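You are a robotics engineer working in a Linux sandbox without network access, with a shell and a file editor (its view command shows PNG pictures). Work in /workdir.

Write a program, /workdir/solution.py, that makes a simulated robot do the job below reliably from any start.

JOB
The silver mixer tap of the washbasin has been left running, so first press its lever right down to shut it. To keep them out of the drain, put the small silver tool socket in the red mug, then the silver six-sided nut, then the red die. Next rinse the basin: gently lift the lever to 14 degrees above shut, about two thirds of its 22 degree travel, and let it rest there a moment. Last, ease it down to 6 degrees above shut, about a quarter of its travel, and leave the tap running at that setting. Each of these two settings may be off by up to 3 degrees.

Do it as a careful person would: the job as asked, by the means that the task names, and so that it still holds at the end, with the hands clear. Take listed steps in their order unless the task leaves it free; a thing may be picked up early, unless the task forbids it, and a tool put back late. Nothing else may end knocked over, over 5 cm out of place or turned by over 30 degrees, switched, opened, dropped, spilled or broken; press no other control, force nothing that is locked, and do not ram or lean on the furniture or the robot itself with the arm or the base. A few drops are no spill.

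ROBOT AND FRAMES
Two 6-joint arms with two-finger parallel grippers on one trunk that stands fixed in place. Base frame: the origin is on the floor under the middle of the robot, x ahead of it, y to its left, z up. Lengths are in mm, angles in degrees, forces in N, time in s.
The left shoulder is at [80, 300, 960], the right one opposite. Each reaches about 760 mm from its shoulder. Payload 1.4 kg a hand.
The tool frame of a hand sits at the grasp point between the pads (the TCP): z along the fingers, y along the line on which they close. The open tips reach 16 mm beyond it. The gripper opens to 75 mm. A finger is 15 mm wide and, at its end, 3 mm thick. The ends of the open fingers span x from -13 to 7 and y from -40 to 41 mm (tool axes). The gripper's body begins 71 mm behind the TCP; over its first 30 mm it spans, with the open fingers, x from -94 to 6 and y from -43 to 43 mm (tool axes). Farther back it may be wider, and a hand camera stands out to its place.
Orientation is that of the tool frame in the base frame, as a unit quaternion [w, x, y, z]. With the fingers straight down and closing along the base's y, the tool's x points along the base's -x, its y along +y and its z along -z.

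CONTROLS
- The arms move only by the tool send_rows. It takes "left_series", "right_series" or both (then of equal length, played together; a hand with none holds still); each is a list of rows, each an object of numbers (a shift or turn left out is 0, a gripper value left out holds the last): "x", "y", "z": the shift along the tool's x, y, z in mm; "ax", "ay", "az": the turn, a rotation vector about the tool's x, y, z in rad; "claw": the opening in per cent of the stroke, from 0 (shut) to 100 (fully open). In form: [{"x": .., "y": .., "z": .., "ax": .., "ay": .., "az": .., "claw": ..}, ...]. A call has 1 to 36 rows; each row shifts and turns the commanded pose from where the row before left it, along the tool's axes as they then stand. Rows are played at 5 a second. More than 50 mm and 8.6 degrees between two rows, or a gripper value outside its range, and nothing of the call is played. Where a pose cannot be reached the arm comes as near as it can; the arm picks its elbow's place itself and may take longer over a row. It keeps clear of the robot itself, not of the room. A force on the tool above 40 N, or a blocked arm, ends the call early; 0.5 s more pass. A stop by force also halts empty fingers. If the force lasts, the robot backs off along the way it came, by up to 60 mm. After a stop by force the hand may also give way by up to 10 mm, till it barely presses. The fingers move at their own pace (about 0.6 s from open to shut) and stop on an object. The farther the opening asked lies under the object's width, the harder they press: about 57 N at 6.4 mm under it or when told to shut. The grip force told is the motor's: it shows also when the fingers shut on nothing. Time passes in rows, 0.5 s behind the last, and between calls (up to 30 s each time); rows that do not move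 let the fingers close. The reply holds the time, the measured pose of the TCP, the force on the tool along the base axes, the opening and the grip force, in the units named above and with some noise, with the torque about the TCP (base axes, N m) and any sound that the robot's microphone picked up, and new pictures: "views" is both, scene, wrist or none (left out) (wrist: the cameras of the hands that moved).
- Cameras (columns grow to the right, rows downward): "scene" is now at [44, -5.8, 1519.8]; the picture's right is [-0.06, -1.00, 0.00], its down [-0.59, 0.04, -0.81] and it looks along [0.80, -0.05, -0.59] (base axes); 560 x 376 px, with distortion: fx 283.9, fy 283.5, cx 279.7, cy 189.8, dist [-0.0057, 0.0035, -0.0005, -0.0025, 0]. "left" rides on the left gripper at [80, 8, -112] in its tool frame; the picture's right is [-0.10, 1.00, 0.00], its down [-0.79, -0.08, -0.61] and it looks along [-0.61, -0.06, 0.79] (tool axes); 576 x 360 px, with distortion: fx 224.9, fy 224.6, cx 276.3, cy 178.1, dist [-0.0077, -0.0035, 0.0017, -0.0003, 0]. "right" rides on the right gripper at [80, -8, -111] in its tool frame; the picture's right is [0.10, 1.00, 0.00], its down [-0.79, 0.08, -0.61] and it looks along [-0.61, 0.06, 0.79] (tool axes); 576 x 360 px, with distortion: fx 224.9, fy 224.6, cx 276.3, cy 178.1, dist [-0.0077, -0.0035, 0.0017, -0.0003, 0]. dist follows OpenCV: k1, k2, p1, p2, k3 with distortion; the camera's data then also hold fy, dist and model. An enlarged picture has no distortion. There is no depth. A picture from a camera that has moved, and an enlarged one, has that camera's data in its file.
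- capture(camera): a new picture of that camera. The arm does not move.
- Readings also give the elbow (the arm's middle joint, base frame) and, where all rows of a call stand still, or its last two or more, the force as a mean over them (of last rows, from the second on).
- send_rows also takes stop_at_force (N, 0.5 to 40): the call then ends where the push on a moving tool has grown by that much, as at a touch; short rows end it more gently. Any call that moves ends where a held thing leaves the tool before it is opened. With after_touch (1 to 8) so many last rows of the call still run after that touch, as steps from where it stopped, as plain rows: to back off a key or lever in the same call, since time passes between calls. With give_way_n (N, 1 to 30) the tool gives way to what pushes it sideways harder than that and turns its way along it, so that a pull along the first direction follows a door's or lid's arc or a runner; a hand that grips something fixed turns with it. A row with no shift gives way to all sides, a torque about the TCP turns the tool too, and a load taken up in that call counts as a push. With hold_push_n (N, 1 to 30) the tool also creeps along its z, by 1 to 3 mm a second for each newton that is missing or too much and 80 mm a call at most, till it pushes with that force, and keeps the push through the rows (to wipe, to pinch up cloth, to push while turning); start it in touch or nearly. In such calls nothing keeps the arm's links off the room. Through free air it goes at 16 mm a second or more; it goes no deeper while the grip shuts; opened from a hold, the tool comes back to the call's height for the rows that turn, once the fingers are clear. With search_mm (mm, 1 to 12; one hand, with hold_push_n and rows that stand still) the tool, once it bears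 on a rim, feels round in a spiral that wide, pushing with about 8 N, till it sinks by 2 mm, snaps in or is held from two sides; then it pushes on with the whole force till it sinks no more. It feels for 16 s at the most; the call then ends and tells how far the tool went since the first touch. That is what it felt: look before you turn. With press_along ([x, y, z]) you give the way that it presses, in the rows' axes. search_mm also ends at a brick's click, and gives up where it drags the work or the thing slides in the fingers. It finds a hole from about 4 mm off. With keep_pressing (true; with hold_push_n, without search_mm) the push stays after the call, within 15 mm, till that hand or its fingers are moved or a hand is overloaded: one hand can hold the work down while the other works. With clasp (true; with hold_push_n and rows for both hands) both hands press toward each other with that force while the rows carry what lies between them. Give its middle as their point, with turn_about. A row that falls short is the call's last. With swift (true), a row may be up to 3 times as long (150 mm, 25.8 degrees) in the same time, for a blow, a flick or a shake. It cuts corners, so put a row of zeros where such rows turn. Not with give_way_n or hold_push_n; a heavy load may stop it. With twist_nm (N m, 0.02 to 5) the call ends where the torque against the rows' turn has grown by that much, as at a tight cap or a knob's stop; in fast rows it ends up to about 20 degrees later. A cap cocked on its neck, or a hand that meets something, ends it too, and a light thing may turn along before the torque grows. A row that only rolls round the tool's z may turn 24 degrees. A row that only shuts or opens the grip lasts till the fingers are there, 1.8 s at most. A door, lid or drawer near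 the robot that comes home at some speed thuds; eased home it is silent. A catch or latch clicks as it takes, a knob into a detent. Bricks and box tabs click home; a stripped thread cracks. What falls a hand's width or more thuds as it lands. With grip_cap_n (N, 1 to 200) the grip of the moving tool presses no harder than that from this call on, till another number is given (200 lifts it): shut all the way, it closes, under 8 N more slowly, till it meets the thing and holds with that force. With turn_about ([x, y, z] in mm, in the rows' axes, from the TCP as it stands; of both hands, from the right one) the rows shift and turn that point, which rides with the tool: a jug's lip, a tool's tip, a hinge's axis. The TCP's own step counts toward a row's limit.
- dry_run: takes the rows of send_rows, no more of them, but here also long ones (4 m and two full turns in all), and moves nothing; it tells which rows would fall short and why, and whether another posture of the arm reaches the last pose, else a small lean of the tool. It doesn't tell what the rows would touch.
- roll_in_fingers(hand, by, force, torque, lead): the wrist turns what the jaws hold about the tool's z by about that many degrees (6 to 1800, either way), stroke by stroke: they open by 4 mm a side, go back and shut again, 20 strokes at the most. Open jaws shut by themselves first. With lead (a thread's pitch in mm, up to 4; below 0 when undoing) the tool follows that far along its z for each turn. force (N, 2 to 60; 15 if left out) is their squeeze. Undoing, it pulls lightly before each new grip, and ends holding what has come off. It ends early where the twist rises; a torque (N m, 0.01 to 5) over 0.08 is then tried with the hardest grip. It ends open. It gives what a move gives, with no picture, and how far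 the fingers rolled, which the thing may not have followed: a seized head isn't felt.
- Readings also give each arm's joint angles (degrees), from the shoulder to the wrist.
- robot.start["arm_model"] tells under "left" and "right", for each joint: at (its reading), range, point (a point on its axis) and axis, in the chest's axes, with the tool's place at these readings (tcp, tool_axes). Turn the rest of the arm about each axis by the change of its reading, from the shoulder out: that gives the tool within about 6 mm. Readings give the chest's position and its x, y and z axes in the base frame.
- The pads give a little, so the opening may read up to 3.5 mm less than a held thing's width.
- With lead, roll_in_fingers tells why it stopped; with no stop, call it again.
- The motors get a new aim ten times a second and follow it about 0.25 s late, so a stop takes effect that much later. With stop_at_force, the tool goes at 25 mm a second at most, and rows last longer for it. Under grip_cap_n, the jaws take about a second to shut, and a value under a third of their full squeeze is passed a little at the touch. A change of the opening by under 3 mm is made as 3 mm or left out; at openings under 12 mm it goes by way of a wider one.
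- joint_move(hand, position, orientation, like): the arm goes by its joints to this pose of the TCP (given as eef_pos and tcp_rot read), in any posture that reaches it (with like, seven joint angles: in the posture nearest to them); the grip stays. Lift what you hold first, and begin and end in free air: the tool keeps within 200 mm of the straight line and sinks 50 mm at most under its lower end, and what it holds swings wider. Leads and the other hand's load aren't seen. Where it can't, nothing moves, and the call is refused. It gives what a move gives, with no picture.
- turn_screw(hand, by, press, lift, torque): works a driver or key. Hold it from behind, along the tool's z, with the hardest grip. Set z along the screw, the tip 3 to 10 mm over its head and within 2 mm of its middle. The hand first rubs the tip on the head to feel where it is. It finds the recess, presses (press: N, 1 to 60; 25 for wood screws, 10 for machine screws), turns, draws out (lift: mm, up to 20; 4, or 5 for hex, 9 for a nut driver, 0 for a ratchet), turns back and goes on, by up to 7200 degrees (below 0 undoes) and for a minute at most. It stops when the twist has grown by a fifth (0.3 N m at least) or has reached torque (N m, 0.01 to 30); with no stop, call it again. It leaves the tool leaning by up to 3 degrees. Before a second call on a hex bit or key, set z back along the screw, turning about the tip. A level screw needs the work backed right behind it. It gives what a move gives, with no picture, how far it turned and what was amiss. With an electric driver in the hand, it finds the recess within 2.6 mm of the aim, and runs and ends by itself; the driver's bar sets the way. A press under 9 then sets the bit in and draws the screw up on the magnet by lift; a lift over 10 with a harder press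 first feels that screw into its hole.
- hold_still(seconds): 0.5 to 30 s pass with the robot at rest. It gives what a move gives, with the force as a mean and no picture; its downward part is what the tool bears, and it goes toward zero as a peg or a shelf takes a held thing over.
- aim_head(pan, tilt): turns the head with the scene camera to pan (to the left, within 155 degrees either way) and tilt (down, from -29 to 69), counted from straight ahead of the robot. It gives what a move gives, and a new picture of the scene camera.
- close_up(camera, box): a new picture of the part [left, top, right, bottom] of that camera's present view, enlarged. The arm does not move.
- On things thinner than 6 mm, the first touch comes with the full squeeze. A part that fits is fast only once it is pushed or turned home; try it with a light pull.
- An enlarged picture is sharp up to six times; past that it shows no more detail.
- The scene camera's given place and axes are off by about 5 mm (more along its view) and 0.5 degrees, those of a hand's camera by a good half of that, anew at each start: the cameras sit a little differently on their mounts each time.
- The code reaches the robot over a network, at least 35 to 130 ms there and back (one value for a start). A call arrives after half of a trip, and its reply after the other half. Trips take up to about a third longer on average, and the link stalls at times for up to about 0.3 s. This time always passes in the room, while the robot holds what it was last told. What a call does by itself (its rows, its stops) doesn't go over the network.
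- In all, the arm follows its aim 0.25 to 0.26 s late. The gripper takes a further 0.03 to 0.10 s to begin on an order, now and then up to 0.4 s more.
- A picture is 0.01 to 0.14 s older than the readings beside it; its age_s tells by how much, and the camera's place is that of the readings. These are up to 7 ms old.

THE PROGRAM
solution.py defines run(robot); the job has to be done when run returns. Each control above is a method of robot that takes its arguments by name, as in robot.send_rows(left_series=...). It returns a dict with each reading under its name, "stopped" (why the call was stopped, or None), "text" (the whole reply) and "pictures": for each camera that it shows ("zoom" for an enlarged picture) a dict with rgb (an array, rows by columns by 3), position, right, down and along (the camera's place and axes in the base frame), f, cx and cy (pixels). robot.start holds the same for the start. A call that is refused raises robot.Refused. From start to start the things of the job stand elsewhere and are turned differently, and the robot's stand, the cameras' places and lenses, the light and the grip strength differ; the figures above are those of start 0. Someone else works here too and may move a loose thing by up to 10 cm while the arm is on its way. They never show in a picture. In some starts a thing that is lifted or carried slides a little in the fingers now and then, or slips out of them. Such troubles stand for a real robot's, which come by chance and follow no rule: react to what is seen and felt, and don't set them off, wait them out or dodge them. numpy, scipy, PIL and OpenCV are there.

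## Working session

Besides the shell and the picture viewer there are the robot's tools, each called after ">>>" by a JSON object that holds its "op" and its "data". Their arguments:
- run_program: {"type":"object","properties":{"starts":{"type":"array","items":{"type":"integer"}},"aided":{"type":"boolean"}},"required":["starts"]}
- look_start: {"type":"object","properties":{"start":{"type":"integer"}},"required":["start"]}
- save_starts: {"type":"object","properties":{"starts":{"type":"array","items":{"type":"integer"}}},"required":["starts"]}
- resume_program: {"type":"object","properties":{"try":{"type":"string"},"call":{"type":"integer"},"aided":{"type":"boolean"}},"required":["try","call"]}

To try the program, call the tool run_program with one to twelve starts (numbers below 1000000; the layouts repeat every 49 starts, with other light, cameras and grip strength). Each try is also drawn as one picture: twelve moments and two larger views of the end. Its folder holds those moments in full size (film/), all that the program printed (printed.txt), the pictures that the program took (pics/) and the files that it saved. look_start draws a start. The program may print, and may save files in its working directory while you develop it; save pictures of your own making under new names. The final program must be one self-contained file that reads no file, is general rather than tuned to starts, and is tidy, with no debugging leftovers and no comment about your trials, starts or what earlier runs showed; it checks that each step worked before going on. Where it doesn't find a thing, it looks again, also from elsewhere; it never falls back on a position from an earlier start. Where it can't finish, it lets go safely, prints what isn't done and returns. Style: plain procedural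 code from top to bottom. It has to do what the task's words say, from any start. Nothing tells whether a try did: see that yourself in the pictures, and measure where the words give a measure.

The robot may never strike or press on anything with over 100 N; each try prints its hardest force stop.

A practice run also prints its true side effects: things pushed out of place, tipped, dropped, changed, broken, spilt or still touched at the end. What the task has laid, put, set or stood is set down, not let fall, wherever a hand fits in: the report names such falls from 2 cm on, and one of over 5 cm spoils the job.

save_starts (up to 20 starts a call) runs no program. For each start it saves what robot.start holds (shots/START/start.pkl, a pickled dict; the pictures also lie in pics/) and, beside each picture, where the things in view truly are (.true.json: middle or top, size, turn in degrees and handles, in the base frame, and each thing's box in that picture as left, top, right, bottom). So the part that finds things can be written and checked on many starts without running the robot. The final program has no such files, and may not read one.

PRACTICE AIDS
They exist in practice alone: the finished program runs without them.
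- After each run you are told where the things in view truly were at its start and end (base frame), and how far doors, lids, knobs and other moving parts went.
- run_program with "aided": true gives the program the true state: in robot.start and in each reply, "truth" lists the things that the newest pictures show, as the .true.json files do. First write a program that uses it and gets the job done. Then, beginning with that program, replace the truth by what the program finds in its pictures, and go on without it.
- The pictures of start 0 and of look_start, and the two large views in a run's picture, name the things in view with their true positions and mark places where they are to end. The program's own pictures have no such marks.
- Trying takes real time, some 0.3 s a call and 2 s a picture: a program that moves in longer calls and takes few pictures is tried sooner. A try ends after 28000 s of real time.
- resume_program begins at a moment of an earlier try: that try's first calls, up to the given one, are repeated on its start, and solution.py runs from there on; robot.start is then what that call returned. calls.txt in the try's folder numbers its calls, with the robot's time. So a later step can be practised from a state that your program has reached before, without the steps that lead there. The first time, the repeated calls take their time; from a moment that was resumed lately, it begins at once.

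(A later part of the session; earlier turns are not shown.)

```bash
cd /workdir && cat src/f_lever.py src/g_things.py src/h_run.py; cat dev/wrap.py dev/build.sh
```

```text
# ---------------------------------------------------------------- the lever
# The open fingers form a fork round the lever's end, one above it and one below. The wrist
# alone then nods the fork up or down, since it moves more finely than the larger joints.

def fork_pose(hand, tap, back):
    """The tool's pose with the lever's end between the fingers, or back mm short of that."""
    skew = wrap(heading(from_shoulder(hand, tap)) - tap[5] - 180) * 0.6
    R = frame(tap) @ tool_axes(180 + skew, 85, 90)
    return tap[:3] + frame(tap) @ [74, 0, 28.5 + 1.3 * tap[6]] - R @ [-2, 0, 3 + back], R


def off_fork(hand, tap, back=0.0):
    """The way, in tool axes, that the tool still has to go to the fork pose."""
    p, R = tool_pose(hand)
    return (fork_pose(hand, tap, back)[0] - p) @ R


def reach_lever(robot, hand):
    """Bring the fork round the lever by sight; gives the tap as the hand sees it, or None."""
    tap = room["tap"]
    for back in (130, 170, 100):
        go(robot, hand, *fork_pose(hand, tap, back), opening=FORK_OPENING)
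        seen = tap_from_hand(robot, hand, tap, [15, 15, 15, 3, 3, 2.5, 1], 80)
        if seen is not None:
            break
    for back, tries in ((65, 1), (32, 3), (0, 2)):
        for _ in range(tries):
            if seen is None or not go(robot, hand, *fork_pose(hand, seen, back), pace=15 if back else 8):
                return None
            seen = tap_from_hand(robot, hand, seen, [4, 4, 4, 1.2, 1.2, 1.2, 1], 25)
            if seen is not None and np.all(np.abs(off_fork(hand, seen, back)) < [4, 9, 5]):
                break
    return seen if seen is not None and np.all(np.abs(off_fork(hand, seen)) < [8, 16, 9]) else None


def nod(robot, hand, rise_mm):
    joints = aim[hand].copy()
    joints[4] += rise_mm / chain(hand, joints)[2][2, 4]
    return drive(robot, hand, joints, 4.0)


def watch_lever(robot, hand, tap):
    for _ in range(2):
        seen = tap_from_hand(robot, hand, tap, [2, 2, 2, 0.6, 0.6, 0.6, 4], 12)
        if seen is not None:
            return seen
    return None


def free_lever(robot, hand, tap):
    """Nod the fork back until the lever lies midway between the fingers."""
    for _ in range(5):
        gap = fork_pose(hand, tap, 0)[0][2] - tool_pose(hand)[0][2]
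        if abs(gap) < 5:
            break
        nod(robot, hand, np.clip(gap, -20, 20))


def press_lever_shut(robot, hand, tap):
    """Press until the lever is down and goes no farther; gives the tap as seen then, or None."""
    idle = 0
    for _ in range(12):
        before = tap[6]
        nod(robot, hand, -14 if before > 4 else -9)
        tap = watch_lever(robot, hand, tap)
        if tap is None:
            return None
        idle = idle + 1 if tap[6] < 2.5 and before - tap[6] < 0.6 else 0
        if idle == 2:
            free_lever(robot, hand, tap)
            return watch_lever(robot, hand, tap)
    return None


def set_lever(robot, hand, tap, goal):
    """Ease the lever to an angle and let go of it; gives the tap as seen then, or None."""
    for _ in range(4):
        way, travel = np.sign(goal - tap[6]), 0.0
        while (goal - tap[6]) * way > 1.0 and travel < 130:
            step = np.clip(1.2 * (abs(goal - tap[6]) - 2.4), 2, 12)
            nod(robot, hand, way * step)
            travel += step
            tap = watch_lever(robot, hand, tap)
            if tap is None:
                return None
        free_lever(robot, hand, tap)
        tap = watch_lever(robot, hand, tap)
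        if tap is None or abs(tap[6] - goal) < 1.7:
            return tap
    return None


def leave_lever(robot, hand, tap):
    """Draw the open hand back and park it; gives the angle at which the lever is left, or None."""
    grip(robot, hand, 75)
    p, R = tool_pose(hand)
    go(robot, hand, p - 50 * unit(R[:, 2] * [1, 1, 0]), R, 20)
    if tap is not None:
        tap = tap_from_hand(robot, hand, tap, [4, 4, 4, 1.2, 1.2, 1.2, 2], 25)
    go(robot, hand, p - 130 * unit(R[:, 2] * [1, 1, 0]), R, 20)
    park(robot, hand)
    from_head = tap_from_head(robot, room["tap"])
    if from_head is not None:
        room["tap"] = from_head
    return next((pose[6] for pose in (tap, from_head) if pose is not None), None)


def shut_tap(robot, hand):
    """Press the lever right down; tells whether the head then sees it shut."""
    for _ in range(3):
        tap = reach_lever(robot, hand)
        if tap is not None:
            tap = press_lever_shut(robot, hand, tap)
        angle = leave_lever(robot, hand, tap)
        if tap is not None and angle is not None and angle < 2.0:
            return True
    return False


def rinse(robot, hand):
    """Lift the lever, let it rest, ease it down; gives the steps that are left undone."""
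    undone = ["rinse the basin", "leave the tap running low"]
    for _ in range(4):
        tap = reach_lever(robot, hand)
        if tap is not None and len(undone) == 2:
            tap = set_lever(robot, hand, tap, LEVER_HIGH)
            if tap is not None:
                now.update(robot.hold_still(seconds=3))
                undone.pop(0)
        if tap is not None:
            tap = set_lever(robot, hand, tap, LEVER_LOW)
        angle = leave_lever(robot, hand, tap)
        if len(undone) == 1 and angle is not None and abs(angle - LEVER_LOW) < 2.0:
            return []
    return undone


# ---------------------------------------------------------------- the small things and the mug

def clearance(points, without):
    """How far points stay from the tap, the things not named in without, and the mug's wall."""
    posts = [(*basin_point(forward, 0)[:2], 30, top) for forward, top in ((0, 1020), (50, 1055), (100, 950))]
    posts += [(*room[name][:2], 11, room[name][2] + rest_of(name, room[name])[0])
              for name in ("socket", "nut", "die") if name in room and name not in without]
    posts.append((*room["mug"][:2], 39, room["mug"][2]))
    gaps = []
    for x, y, radius, top in posts:
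        out = np.hypot(points[:, 0] - x, points[:, 1] - y) - radius
        if radius == 39 and "mug" in without:
            out = np.abs(out + 1.5) - 1.5
        gaps.append(np.maximum(out, points[:, 2] - top).min())
    return min(gaps)


def grasp_point(name, pose, R):
    """Where the tool stands with its lowest corner on the surface and the thing between the pads."""
    height, up = rest_of(name, pose)[0], frame(pose)[:, 2] @ R
    corner = min(-5 * up[0], 6 * up[0]) - abs(up[1]) * GRASP_OPENING / 2 + 16 * up[2]
    x = 4 - 0.4 * height
    return pose[:3] - R @ [x, 0, (height + corner - x * up[0]) / up[2]]


def grasp_room(hand, name, p, R):
    """The least gap between the hand with its forearm and all that they must not touch."""
    points = hand_points(GRASP_OPENING)
    wrist, shoulder = p + R @ WRIST, -from_shoulder(hand, np.zeros(3))
    forearm = np.linspace(wrist, (wrist + shoulder) / 2, 12)[:, None] + [[0, 0, -42], [0, 36, -20], [0, -36, -20]]
    body = np.concatenate([p + points[points[:, 2] < -40] @ R.T, forearm.reshape(-1, 3)])
    return min(clearance(np.concatenate([p + points @ R.T, body]), [name]), (body[:, 2] - surface(body, 4)).min() - 2)


def plan_grasp(name, failed):
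    """The hand and tool axes that take the thing most squarely and freely, unlike the failed ones."""
    pose, options = room[name], []
    height, _, period, across = rest_of(name, pose)
    for hand in [hand for hand in aim if plan_release(hand, 25) is not None]:
        radial, far = heading(from_shoulder(hand, pose)), np.linalg.norm(from_shoulder(hand, room["mug"])[:2])
        for swing, tilt, lean in product(range(-126, 127, 7), range(-35, 51, 5), (0, -9, 9, -18, 18, -27, 27)):
            askew = abs(wrap(radial + swing + 90 - pose[5] - across, period)) if period else 0.0
            cost = (askew / 9) ** 2 + (swing / 30) ** 2 + ((tilt - 25) / 14) ** 2 + (lean / height) ** 2 * 3
            if askew < 32:
                options.append((cost + max(far - 560, 0) / 25, hand, radial + swing, tilt, lean))
    best, plan = np.inf, None
    for cost, hand, direction, tilt, lean in sorted(options):
        if cost > best:
            break
        R = turn(turn([0, 0, direction])[:, 0] * lean) @ tool_axes(direction, tilt)
        p = grasp_point(name, pose, R)
        spare = LONGEST_STRETCH - stretch(hand, p + 20 * UP, R)
        gap = grasp_room(hand, name, p, R) if spare > 0 else 0.0
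        cost += max(14 - gap, 0) ** 2 / 8 + (max(25 - spare, 0) / 14) ** 2
        cost += sum(6 * (other == hand and np.linalg.norm(turn_of(R.T @ axes)) < 12) for other, axes in failed)
        if gap > 0 and cost < best and solve_arm(hand, p + 20 * UP, R)[1] < 0.5:
            best, plan = cost, (hand, R)
    return plan


def plan_release(hand, opening):
    """The tool's place from the middle of the mug's mouth, and its axes, to get deepest in."""
    mouth, points = room["mug"][:3], hand_points(opening)
    direction = heading(from_shoulder(hand, mouth))
    for tilt in range(20, 81, 5):
        R = tool_axes(direction, tilt)
        if solve_arm(hand, mouth + 10 * UP, R, 36)[1] < 0.5:
            for depth in range(36, -20, -2):
                offsets = [turn([0, 0, direction]) @ [ahead, 0, -depth] - R @ [0, 0, 16] for ahead in range(-6, 19, 3)]
                gaps = [clearance(mouth + offset + points @ R.T, ["mug"]) for offset in offsets]
                if max(gaps) > 8:
                    return offsets[np.argmax(gaps)], R
    return None


def holding(hand):
    return 5 < now[hand + "_gripper_width"] < 29


def hover_over(robot, hand, name, R):
    """Bring the open fingers just above the thing by sight; gives it as the hand sees it, or None."""
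    first_look = grasp_point(name, room[name], R) - 130 * R[:, 2]
    go(robot, hand, np.r_[first_look[:2], CARRY_HEIGHT], R, opening=GRASP_OPENING)
    seen = thing_from_hand(robot, hand, name, room[name], 60)
    if seen is None or not go(robot, hand, np.r_[grasp_point(name, seen, R)[:2], CARRY_HEIGHT], R):
        return None
    for above, within, tries in ((65, 35, 1), (32, 14, 3)):
        for _ in range(tries):
            target = grasp_point(name, seen, R)
            if not go_to_height(robot, hand, target[2] + above, 20, target, R):
                return None
            seen = thing_from_hand(robot, hand, name, seen, within)
            if seen is None:
                return None
            if np.linalg.norm((grasp_point(name, seen, R) - tool_pose(hand)[0])[:2]) < 5:
                break
    return seen


def pick_up(robot, hand, name, seen, R):
    """Come down until the thing lies between the pads and shut them; tells whether they hold it."""
    # A tall thing is taken with the tips in the air, a flat one with the tips on the surface.
    highest = 1.3 * (rest_of(name, seen)[0] - 6)
    nudge = min(highest - 3.5, 2) * UP
    for _ in range(5):
        target = grasp_point(name, seen, R) + nudge
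        if not go(robot, hand, target, R, 8):
            return False
        seen = thing_from_hand(robot, hand, name, seen, 10)
        if seen is None:
            return False
        p, axes = tool_pose(hand)
        x, y, _ = (seen[:3] - p) @ axes
        off = grasp_point(name, seen, R) - p
        if not (-6.5 < x < 5.5 and abs(y) < 4.5):
            nudge += 0.6 * off * [1, 1, 0]
            go(robot, hand, p + 18 * UP, R, 10)
        elif -off[2] > highest and p[2] < target[2] + 3.5:
            nudge -= 4 * UP
        else:
            grip(robot, hand, 0)
            if now[hand + "_gripper_width"] < 29:
                return holding(hand)
            grip(robot, hand, GRASP_OPENING)
            nudge += 4 * UP
            go(robot, hand, p + 18 * UP, R, 10)
    return False


def over_mouth(hand, mug):
    """Whether what the fingertips let go of now falls into the mug."""
    p, R = tool_pose(hand)
    return np.linalg.norm((p + 10 * R[:, 2] - mug[:3])[:2]) < 25


def reach_into_mug(robot, hand, opening):
    """Bring the held thing into the mug's mouth by sight; gives the mug as last seen, or None."""
    plan, mug = plan_release(hand, opening) if "mug" in room else None, None
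    if plan is None:
        return None
    offset, R = plan
    expected = room["mug"]
    for above, within, pace in ((50, 55, 20), (30, 14, 20), (offset[2], 10, 10)):
        if not (go(robot, hand, expected[:3] + np.r_[offset[:2], above], R, pace) and holding(hand)):
            break
        mug = expected = thing_from_hand(robot, hand, "mug", expected, within)
        if mug is None:
            break
    return mug


def put_in_mug(robot, hand):
    """Carry the held thing to the mug; tells whether it left the fingers there."""
    (taken_at, R), opening = tool_pose(hand), now[hand + "_gripper_width"] + 9
    for attempt in range(3):
        go_to_height(robot, hand, CARRY_HEIGHT, 15)
        if attempt and holding(hand):
            park(robot, hand)
            survey(robot, ["mug"], FAINTLY)
        if not holding(hand):
            return False
        mug = reach_into_mug(robot, hand, opening)
        if mug is not None and over_mouth(hand, mug):
            grip(robot, hand, opening)
            return True
    go_to_height(robot, hand, CARRY_HEIGHT, 15)
    go(robot, hand, np.r_[taken_at[:2], CARRY_HEIGHT], R, 20)
    go_to_height(robot, hand, taken_at[2], 10, taken_at, R)
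    return False


def stow(robot, name, others):
    """Get one thing into the mug and see that it lies nowhere else; others still lie about."""
    room["empty places"], failed, put_in = [], [], False
    for _ in range(8):
        scores = survey(robot, ["mug", name] + others, CLEARLY if put_in else FAINTLY)
        if put_in and name not in room:
            return True
        for thing in ("mug", name):
            if scores.get(thing, 0) < CLEARLY:
                search_by_hand(robot, thing)
        plan = plan_grasp(name, failed) if name in room and "mug" in room else None
        if plan is None:
            if name not in room or "mug" not in room or scores.get(name, 0) > CLEARLY and not put_in:
                return False
            room["empty places"].append(room[name][:3])
            continue
        hand, R = plan
        seen = hover_over(robot, hand, name, R)
        if seen is None:
            room["empty places"].append(room[name][:3])
        if seen is not None and pick_up(robot, hand, name, seen, R):
            put_in = put_in_mug(robot, hand)
        else:
            failed.append(plan)
        if holding(hand) and now[hand + "_grasp_force"] > 10:
            grip(robot, hand, GRASP_OPENING)
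        go_to_height(robot, hand, CARRY_HEIGHT)
        park(robot, hand)
    return False


# ---------------------------------------------------------------- the job

def do_job(robot):
    """Works through the steps in order and gives those that are left undone."""
    things = ["socket", "nut", "die"]
    undone = ["shut the tap"] + [f"put the {name} in the mug" for name in things]
    last_steps = ["rinse the basin", "leave the tap running low"]
    for hand in aim:
        go_to_height(robot, hand, RIM + 160)
        park(robot, hand)
    if not find_tap(robot):
        return undone + last_steps
    for hand in aim:
        check_mount(robot, hand)

    tap_hand = min(aim, key=lambda hand: np.linalg.norm(from_shoulder(hand, room["tap"])))
    if not shut_tap(robot, tap_hand):
        return undone + last_steps
    for i, name in enumerate(things):
        if not stow(robot, name, things[i + 1:]):
            return undone[i + 1:] + last_steps
    return rinse(robot, tap_hand)


def run(robot):
    room.clear()
    now.update(robot.start)
    for hand in ("left", "right"):
        aim[hand] = np.array(now[hand + "_joint angles"])
        lens[hand] = in_tool_frame(now["pictures"][hand], hand)
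    undone = do_job(robot)
    print("Not done: " + "; ".join(undone) if undone else "The job is done.")


# ======================= development wrapper (not part of the final program)
import pickle, time as _time, traceback
_real_run = run
import builtins
_OUT = []
def print(*a):
    _OUT.append(' '.join(map(str, a)))
_T = {}
_LOG = []
_IMS = []
np.set_printoptions(precision=1, suppress=True, linewidth=200)
class _Rec:
    def __init__(s, robot):
        s.r = robot; s.start = robot.start; s.Refused = robot.Refused; s.n = 0
        _LOG.append(('start', {}, robot.start)); _T.update({t['name']: t for t in robot.start.get('truth', [])})
    def __getattr__(s, n):
        def f(**k):
            o = getattr(s.r, n)(**k); _LOG.append((n, k, o)); _T.update({t['name']: t for t in o.get('truth', [])})
            if o.get('stopped') or 'reach' in o['text'] or 'heard' in o['text']:
                print(f'#{len(_LOG)-1} !!', o.get('stopped'), [l for l in o['text'].split('\n') if 'reach' in l or 'heard' in l])
            return o
        return f
def _traced(name, show):
    real = globals()[name]
    def f(*a, **k):
        t = _time.process_time(); out = real(*a, **k)
        try: msg = show(out, *a, **k)
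        except Exception as e: msg = 'trace error ' + repr(e)
        if msg is not None: print(f'#{len(_LOG)-1} t{now.get("time_s",0):.0f} {name} {msg} [{_time.process_time()-t:.1f}s]')
        return out
    globals()[name] = f
_last = {}
_locate = locate
def locate(pic, shape, *a, **k):
    out = _locate(pic, shape, *a, **k); _last.update(pic=pic, shape=shape, pose=out[0], score=out[1]); return out
def _snap(pose=None, label=''):
    pic, shape = _last['pic'], _last['shape']; pose = _last['pose'] if pose is None else pose
    im = pic['rgb'].copy(); o = outline_in(pic, shape, pose)
    for (a, b), w in zip(project(pic, o), drawn(pic, o)[2]):
        if w > 1e-6 and np.abs(a).max() < 3000: cv2.line(im, tuple(np.int32(a * 16)), tuple(np.int32(b * 16)), (0, 255, 0), 1, cv2.LINE_AA, 4)
    _last['score'] = agreement(pic, shape, pose, shape in (die_shape, mug_shape))
    cv2.putText(im, f'#{len(_LOG)-1} {label} {_last["score"]:.2f}', (4, 350), 0, .7, (255, 255, 0), 2)
    cv2.imwrite(f'dbg_{len(_LOG)-1:03d}.jpg', im[..., ::-1])
    return 's%.2f' % _last['score']
def _lever(): return _T.get('tap lever', {}).get('now')
def _true(name):
    t = _T.get({'die': 'dice'}.get(name, name)); return np.array(t['centre']) if t else np.full(3, np.nan)
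_traced('check_mount', lambda o, r, h: f'{h} {mount[h]} {_snap()}')
_traced('tap_from_head', lambda o, r, e: f'{o} true {_T.get("tap lever",{}).get("pivot")} {_lever()} {_snap(o)}')
_traced('tap_from_hand', lambda o, r, h, e, *a: f'{None if o is None else np.r_[o[:6]-room["tap"][:6],o[6]]} true {_lever()} off {None if o is None else off_fork(h,o)} F {now[h+"_ft_force"]} {_snap(o)}')
_traced('thing_from_hand', lambda o, r, h, n, e, w: f'{n} {None if o is None else np.r_[o[:3]-room[n][:3],o[3:]]} in tool {None if o is None else (o[:3]-tool_pose(h)[0])@tool_pose(h)[1]} w {now[h+"_gripper_width"]} {_snap(o, n)}')
_traced('search_by_hand', lambda o, r, n: f'{n} {room.get(n)} true {_true(n)}')
_traced('survey', lambda o, r, names, *a: ' | '.join(f'{n} {o[n]:.2f} {room[n][[0,1,2,5,6]]} err {room[n][:3]-_true(n)} at {on_basin(room[n][:3])[:2]}' if n in room else f'{n} MISSING' for n in names))
_traced('sightings', lambda o, pic, n, spot: None if not o else f'{n} ' + ' '.join(f'{s:.2f}@{on_basin(p[:3]).round()}/{p[6]:.0f}' for s, _, p in sorted(o, key=lambda s: -s[0])[:3] if s > 0.3) if max(s[0] for s in o) > 0.3 else None)
_traced('angle_by_gap', lambda o, pic, tap: f'fit {tap[6]:.1f} gap {o:.1f} true {_lever()}')
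_traced('go', lambda o, r, h, p, R, *a, **k: f'{h} {p} err {tool_pose(h)[0]-p} lean {np.linalg.norm(turn_of(tool_pose(h)[1]@R.T)):.0f} q4 {aim[h][3]:.0f} F {now[h+"_ft_force"]}')
_traced('nod', lambda o, r, h, d: f'{d:.1f} z {tool_pose(h)[0][2]:.1f}')
_traced('grip', lambda o, r, h, w: f'{h} {w:.0f} -> {now[h+"_gripper_width"]} {now[h+"_grasp_force"]} N at {tool_pose(h)[0]}')
_traced('plan_grasp', lambda o, n, *a: None if o is None else f'{n} {o[0]} dir {heading(o[1][:,2]):.0f} swing {heading(o[1][:,2])-heading(from_shoulder(o[0],room[n])):.0f} tilt {np.degrees(np.arccos(-o[1][2,2])):.0f} lean {np.degrees(np.arcsin(o[1][2,1])):.0f} gap {grasp_room(o[0],n,grasp_point(n,room[n],o[1]),o[1]):.0f}')
_traced('hover_over', lambda o, *a: '==> False' if o is None else None)
for _n in ('pick_up', 'put_in_mug', 'stow', 'shut_tap', 'rinse'): _traced(_n, lambda o, *a, **k: f'==> {o}')
def run(robot):
    try: _real_run(_Rec(robot))
    except Exception: traceback.print_exc(); print(traceback.format_exc())
    finally:
        open('trace.txt', 'w').write('\n'.join(_OUT) + '\n'); builtins.print('\n'.join(l[:150] for l in _OUT if '!!' in l or '==> False' in l or 'Error' in l or 'done' in l))
        pickle.dump([(n, k, {a: ({c: {x: y for x, y in p.items() if isinstance(x, str)} for c, p in b.items()} if a == 'pictures' else b) for a, b in o.items()}) for n, k, o in _LOG], open('log.pkl', 'wb'))
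#!/bin/sh
cd /workdir
if [ "$1" = final ]; then cat src/*.py > solution.py; else cat src/*.py dev/wrap.py $2 > solution.py; fi
python -m py_compile solution.py && wc -l solution.py
```

```bash
cd /workdir && ls dev runs | head -150; du -sh runs; cat dev/vl.py; cat dev/x_probe.py; cat dev/tr.sh; df -h . | tail -1
```

```text
dev:
apviews.pkl
b1.py
b2.py
build.sh
e1.py
e2.py
e3.py
e4.py
e5.py
e6.py
e7.py
fg1.py
g1.py
g2.py
g3.npy
g3.py
g4.py
h1.py
it1.py
jan.py
k0.py
k1.py
k2.pkl
k2.py
k3.py
k4.py
k5.py
lag.py
lib.py
m0.png
m1.py
m18.png
m2.py
m27.png
m3.py
m9.png
mont.py
mounts.pkl
o1.txt
o2.txt
p1.py
p2.py
p3.py
q.py
reach.py
rect.py
rect2.py
rect3.py
src_017
sum.py
t.png
t2.png
t_dice.png
t_mug.png
t_nut.png
t_socket.png
tap1.py
tap2.py
tap3.py
tapS.pkl
tapS3.pkl
tapviews.pkl
tile.py
tr.sh
v1.py
v2.py
v3.py
v4.py
v5.py
vl.py
wrap.py
x_probe.py

runs:
002_start1
004_start0
005_start0
006_start0
007_start0
008_start0
008_start10
009_start0
010_start0
010_start16
010_start19
011_start0
011_start10
011_start11
011_start12
011_start16
011_start2
011_start3
011_start5
012_start0
013_start10
014_start0
015_start10
015_start16
015_start2
015_start5
016_start1
016_start3
016_start4
016_start6
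016_start7
016_start8
017_start0
017_start10
017_start11
017_start12
017_start13
017_start14
017_start15
017_start16
017_start17
017_start2
017_start5
017_start9
018_start18
018_start19
018_start20
018_start21
018_start22
018_start23
018_start24
018_start25
018_start26
018_start27
018_start28
018_start29
3.5G	runs
import numpy as np, cv2, pickle, sys, json, glob, time
from scipy.spatial.transform import Rotation
np.set_printoptions(precision=1,suppress=True,linewidth=200)
for f in sorted(glob.glob('/workdir/src/*.py')): exec(compile(open(f).read(),f,'exec'))
def overlay(pic,outline,col=(0,255,0),im=None,sc=1):
    if im is None: im=cv2.resize(pic['rgb'],None,fx=sc,fy=sc,interpolation=cv2.INTER_CUBIC)
    e=project(pic,outline); w=drawn(pic,outline)[2]
    for (a,b),k in zip(e,w):
        if k>1e-6 and np.abs(a).max()<3000: cv2.line(im,tuple(np.int32(((a+.5)*sc-.5)*16)),tuple(np.int32(((b+.5)*sc-.5)*16)),col,1,cv2.LINE_AA,4)
    return im
def sheet(ims,cols,out='/workdir/dev/t.png',sc=1):
    ims=[cv2.resize(i,None,fx=sc,fy=sc,interpolation=cv2.INTER_AREA) for i in ims]
    H=max(i.shape[0] for i in ims);W=max(i.shape[1] for i in ims)
    m=np.zeros((-(-len(ims)//cols)*H,cols*W,3),np.uint8)
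    for k,i in enumerate(ims): m[k//cols*H:k//cols*H+i.shape[0],k%cols*W:k%cols*W+i.shape[1]]=i
    cv2.imwrite(out,m[...,::-1])
def crop(im,c,w,h):
    l=int(np.clip(c[0]-w/2,0,max(0,im.shape[1]-w)));t=int(np.clip(c[1]-h/2,0,max(0,im.shape[0]-h))); return im[t:t+h,l:l+w]
def load(run):
    L=pickle.load(open(f'/workdir/runs/{run}/log.pkl','rb')); st={}; T={}; V=[]
    for i,(n,k,o) in enumerate(L):
        st={**st,**{a:b for a,b in o.items() if a!='pictures'}}
        T={**T,**{t['name']:t for t in o.get('truth',[])}}
        for c,p in o.get('pictures',{}).items():
            V.append(dict(cam=k['camera'] if c=='zoom' else c,zoom=c=='zoom',pic=p,st=st,T=T,i=i,run=run))
    for v in V: v['T']={**T,**v['T']}
    return V
def truetap(T):
    t=T['tap lever']; F=unit(np.cross(UP,t['axis'])); return np.r_[t['pivot'],0,0,heading(F),t['now']]
def handpose(v):
    q=v['st'][v['cam']+'_tcp_rot']; return np.array(v['st'][v['cam']+'_eef_pos']),Rotation.from_quat(np.roll(q,-1)).as_matrix()
def finger_mask(v):
    p,R=handpose(v); w=v['st'][v['cam']+'_gripper_width']/2; m=np.zeros(v['pic']['rgb'].shape[:2],np.uint8)
    for s in (1,-1):
        for a,b in (((16,-5,0,3),(-14,-35,1,8.5)),((-14,-35,1,8.5),(-60,-96,3,28))):
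            P=[(x,s*(w+y),z) for z,x0,y0,y1 in (a,b) for x in (x0,6.5) for y in (y0,y1)]
            cv2.fillConvexPoly(m,cv2.convexHull(np.int32(project(v['pic'],p+np.array(P)@R.T))),1)
    P=[(x,y,z) for x in (-96,6.5) for y in (-47,47) for z in (-60,-100)]
    cv2.fillConvexPoly(m,cv2.convexHull(np.int32(project(v['pic'],p+np.array(P)@R.T))),1)
    r=int(v['pic']['f']*0.03)
    v['pic']['hidden']=cv2.dilate(m,cv2.getStructuringElement(cv2.MORPH_ELLIPSE,(2*r+1,2*r+1)))>0
def shot(n):
    st=pickle.load(open(f'/workdir/shots/{n}/start.pkl','rb'))
    f=glob.glob(f'/workdir/shots/{n}/pics/*scene*.true.json')+glob.glob(f'/workdir/shots/{n}/*scene*.true.json')
    j=json.load(open(f[0])); j=j if isinstance(j,list) else j.get('things',j)
    return st,{t['name']:t for t in j}

def do_job(robot):
    for hand in aim:
        rise(robot, hand, RIM + 160); park(robot, hand)
    find_tap(robot)
    for hand in aim: check_mount(robot, hand)
    t=_T['tap lever']; room['tap']=np.r_[t['pivot'],0,0,heading(np.cross(UP,t['axis'])),20]
    t=_T['mug']; c=np.array(t['centre']); d=unit((np.array(t['handles'][0])-c)*[1,1,0]); room['mug']=np.r_[(c-19.5*d)[:2],945,0,0,0,0]
    name='nut'; t=_T[name]; room[name]=np.r_[t['centre'],0,0,t['yaw']+30,0]
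    keep=aim.pop('left'); hand,R=plan_grasp(name); aim['left']=keep
    pick_up(robot,hand,name,R)
    now.update(robot.send_rows(right_series=[{'claw':0}]+[{}]*3,grip_cap_n=200))
    rise(robot,hand,920)
    face=room['tap'][5]-180
    def look():
        now.update(robot.capture(camera=hand)); return on_basin(_true(name))
    def sweep(R,path,z):
        go(robot,hand,basin_point(*path[0],20),R,20)
        for F,Y in path:
            if solve_arm(hand,basin_point(F,Y,z),R)[1]>16: print('skip',F,Y,solve_arm(hand,basin_point(F,Y,z),R)[1]); continue
            for k in range(6):
                go(robot,hand,basin_point(F,Y,z),R,10)
                dz=tool_pose(hand)[0][2]-RIM-z
                if dz>14: break
                z-=15
            tr=look(); print('PROBE',F,Y,'cmd',round(z),'true',tr,'tcp',on_basin(tool_pose(hand)[0]),'w',now[hand+'_gripper_width'])
            go(robot,hand,tool_pose(hand)[0]+45*UP,R,20)
            z=tool_pose(hand)[0][2]-RIM-45
        rise(robot,hand,920)
    sweep(tool_axes(face,22,75),[(f,110) for f in (190,210,230)],-110)
    sweep(tool_axes(face,8,80),[(f,110) for f in (250,270,285,300,315,330,345,360)],-110)
    sweep(tool_axes(face,18,80),[(215,y) for y in (20,70,120,170,210,240,260,280,300,320,340,360)],-110)
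    sweep(tool_axes(face,5,80),[(250+k*14,200+k*20) for k in range(7)],-100)
    sweep(tool_axes(face,45,85),[(f,130) for f in (170,150,130,110,90,75,60)],-110)
    return []
#!/bin/sh
# tr.sh run from to
sed -e 's/\[[0-9.]*s\]//' -e 's/  */ /g' /workdir/runs/$1/trace.txt | awk -F'[# ]' -v a=$2 -v b=$3 '$2>=a && $2<=b' | grep -v -E "${4:-sightings}" | cut -c1-${5:-170}
/dev/vda        252G  5.3G   76G   7% /
```

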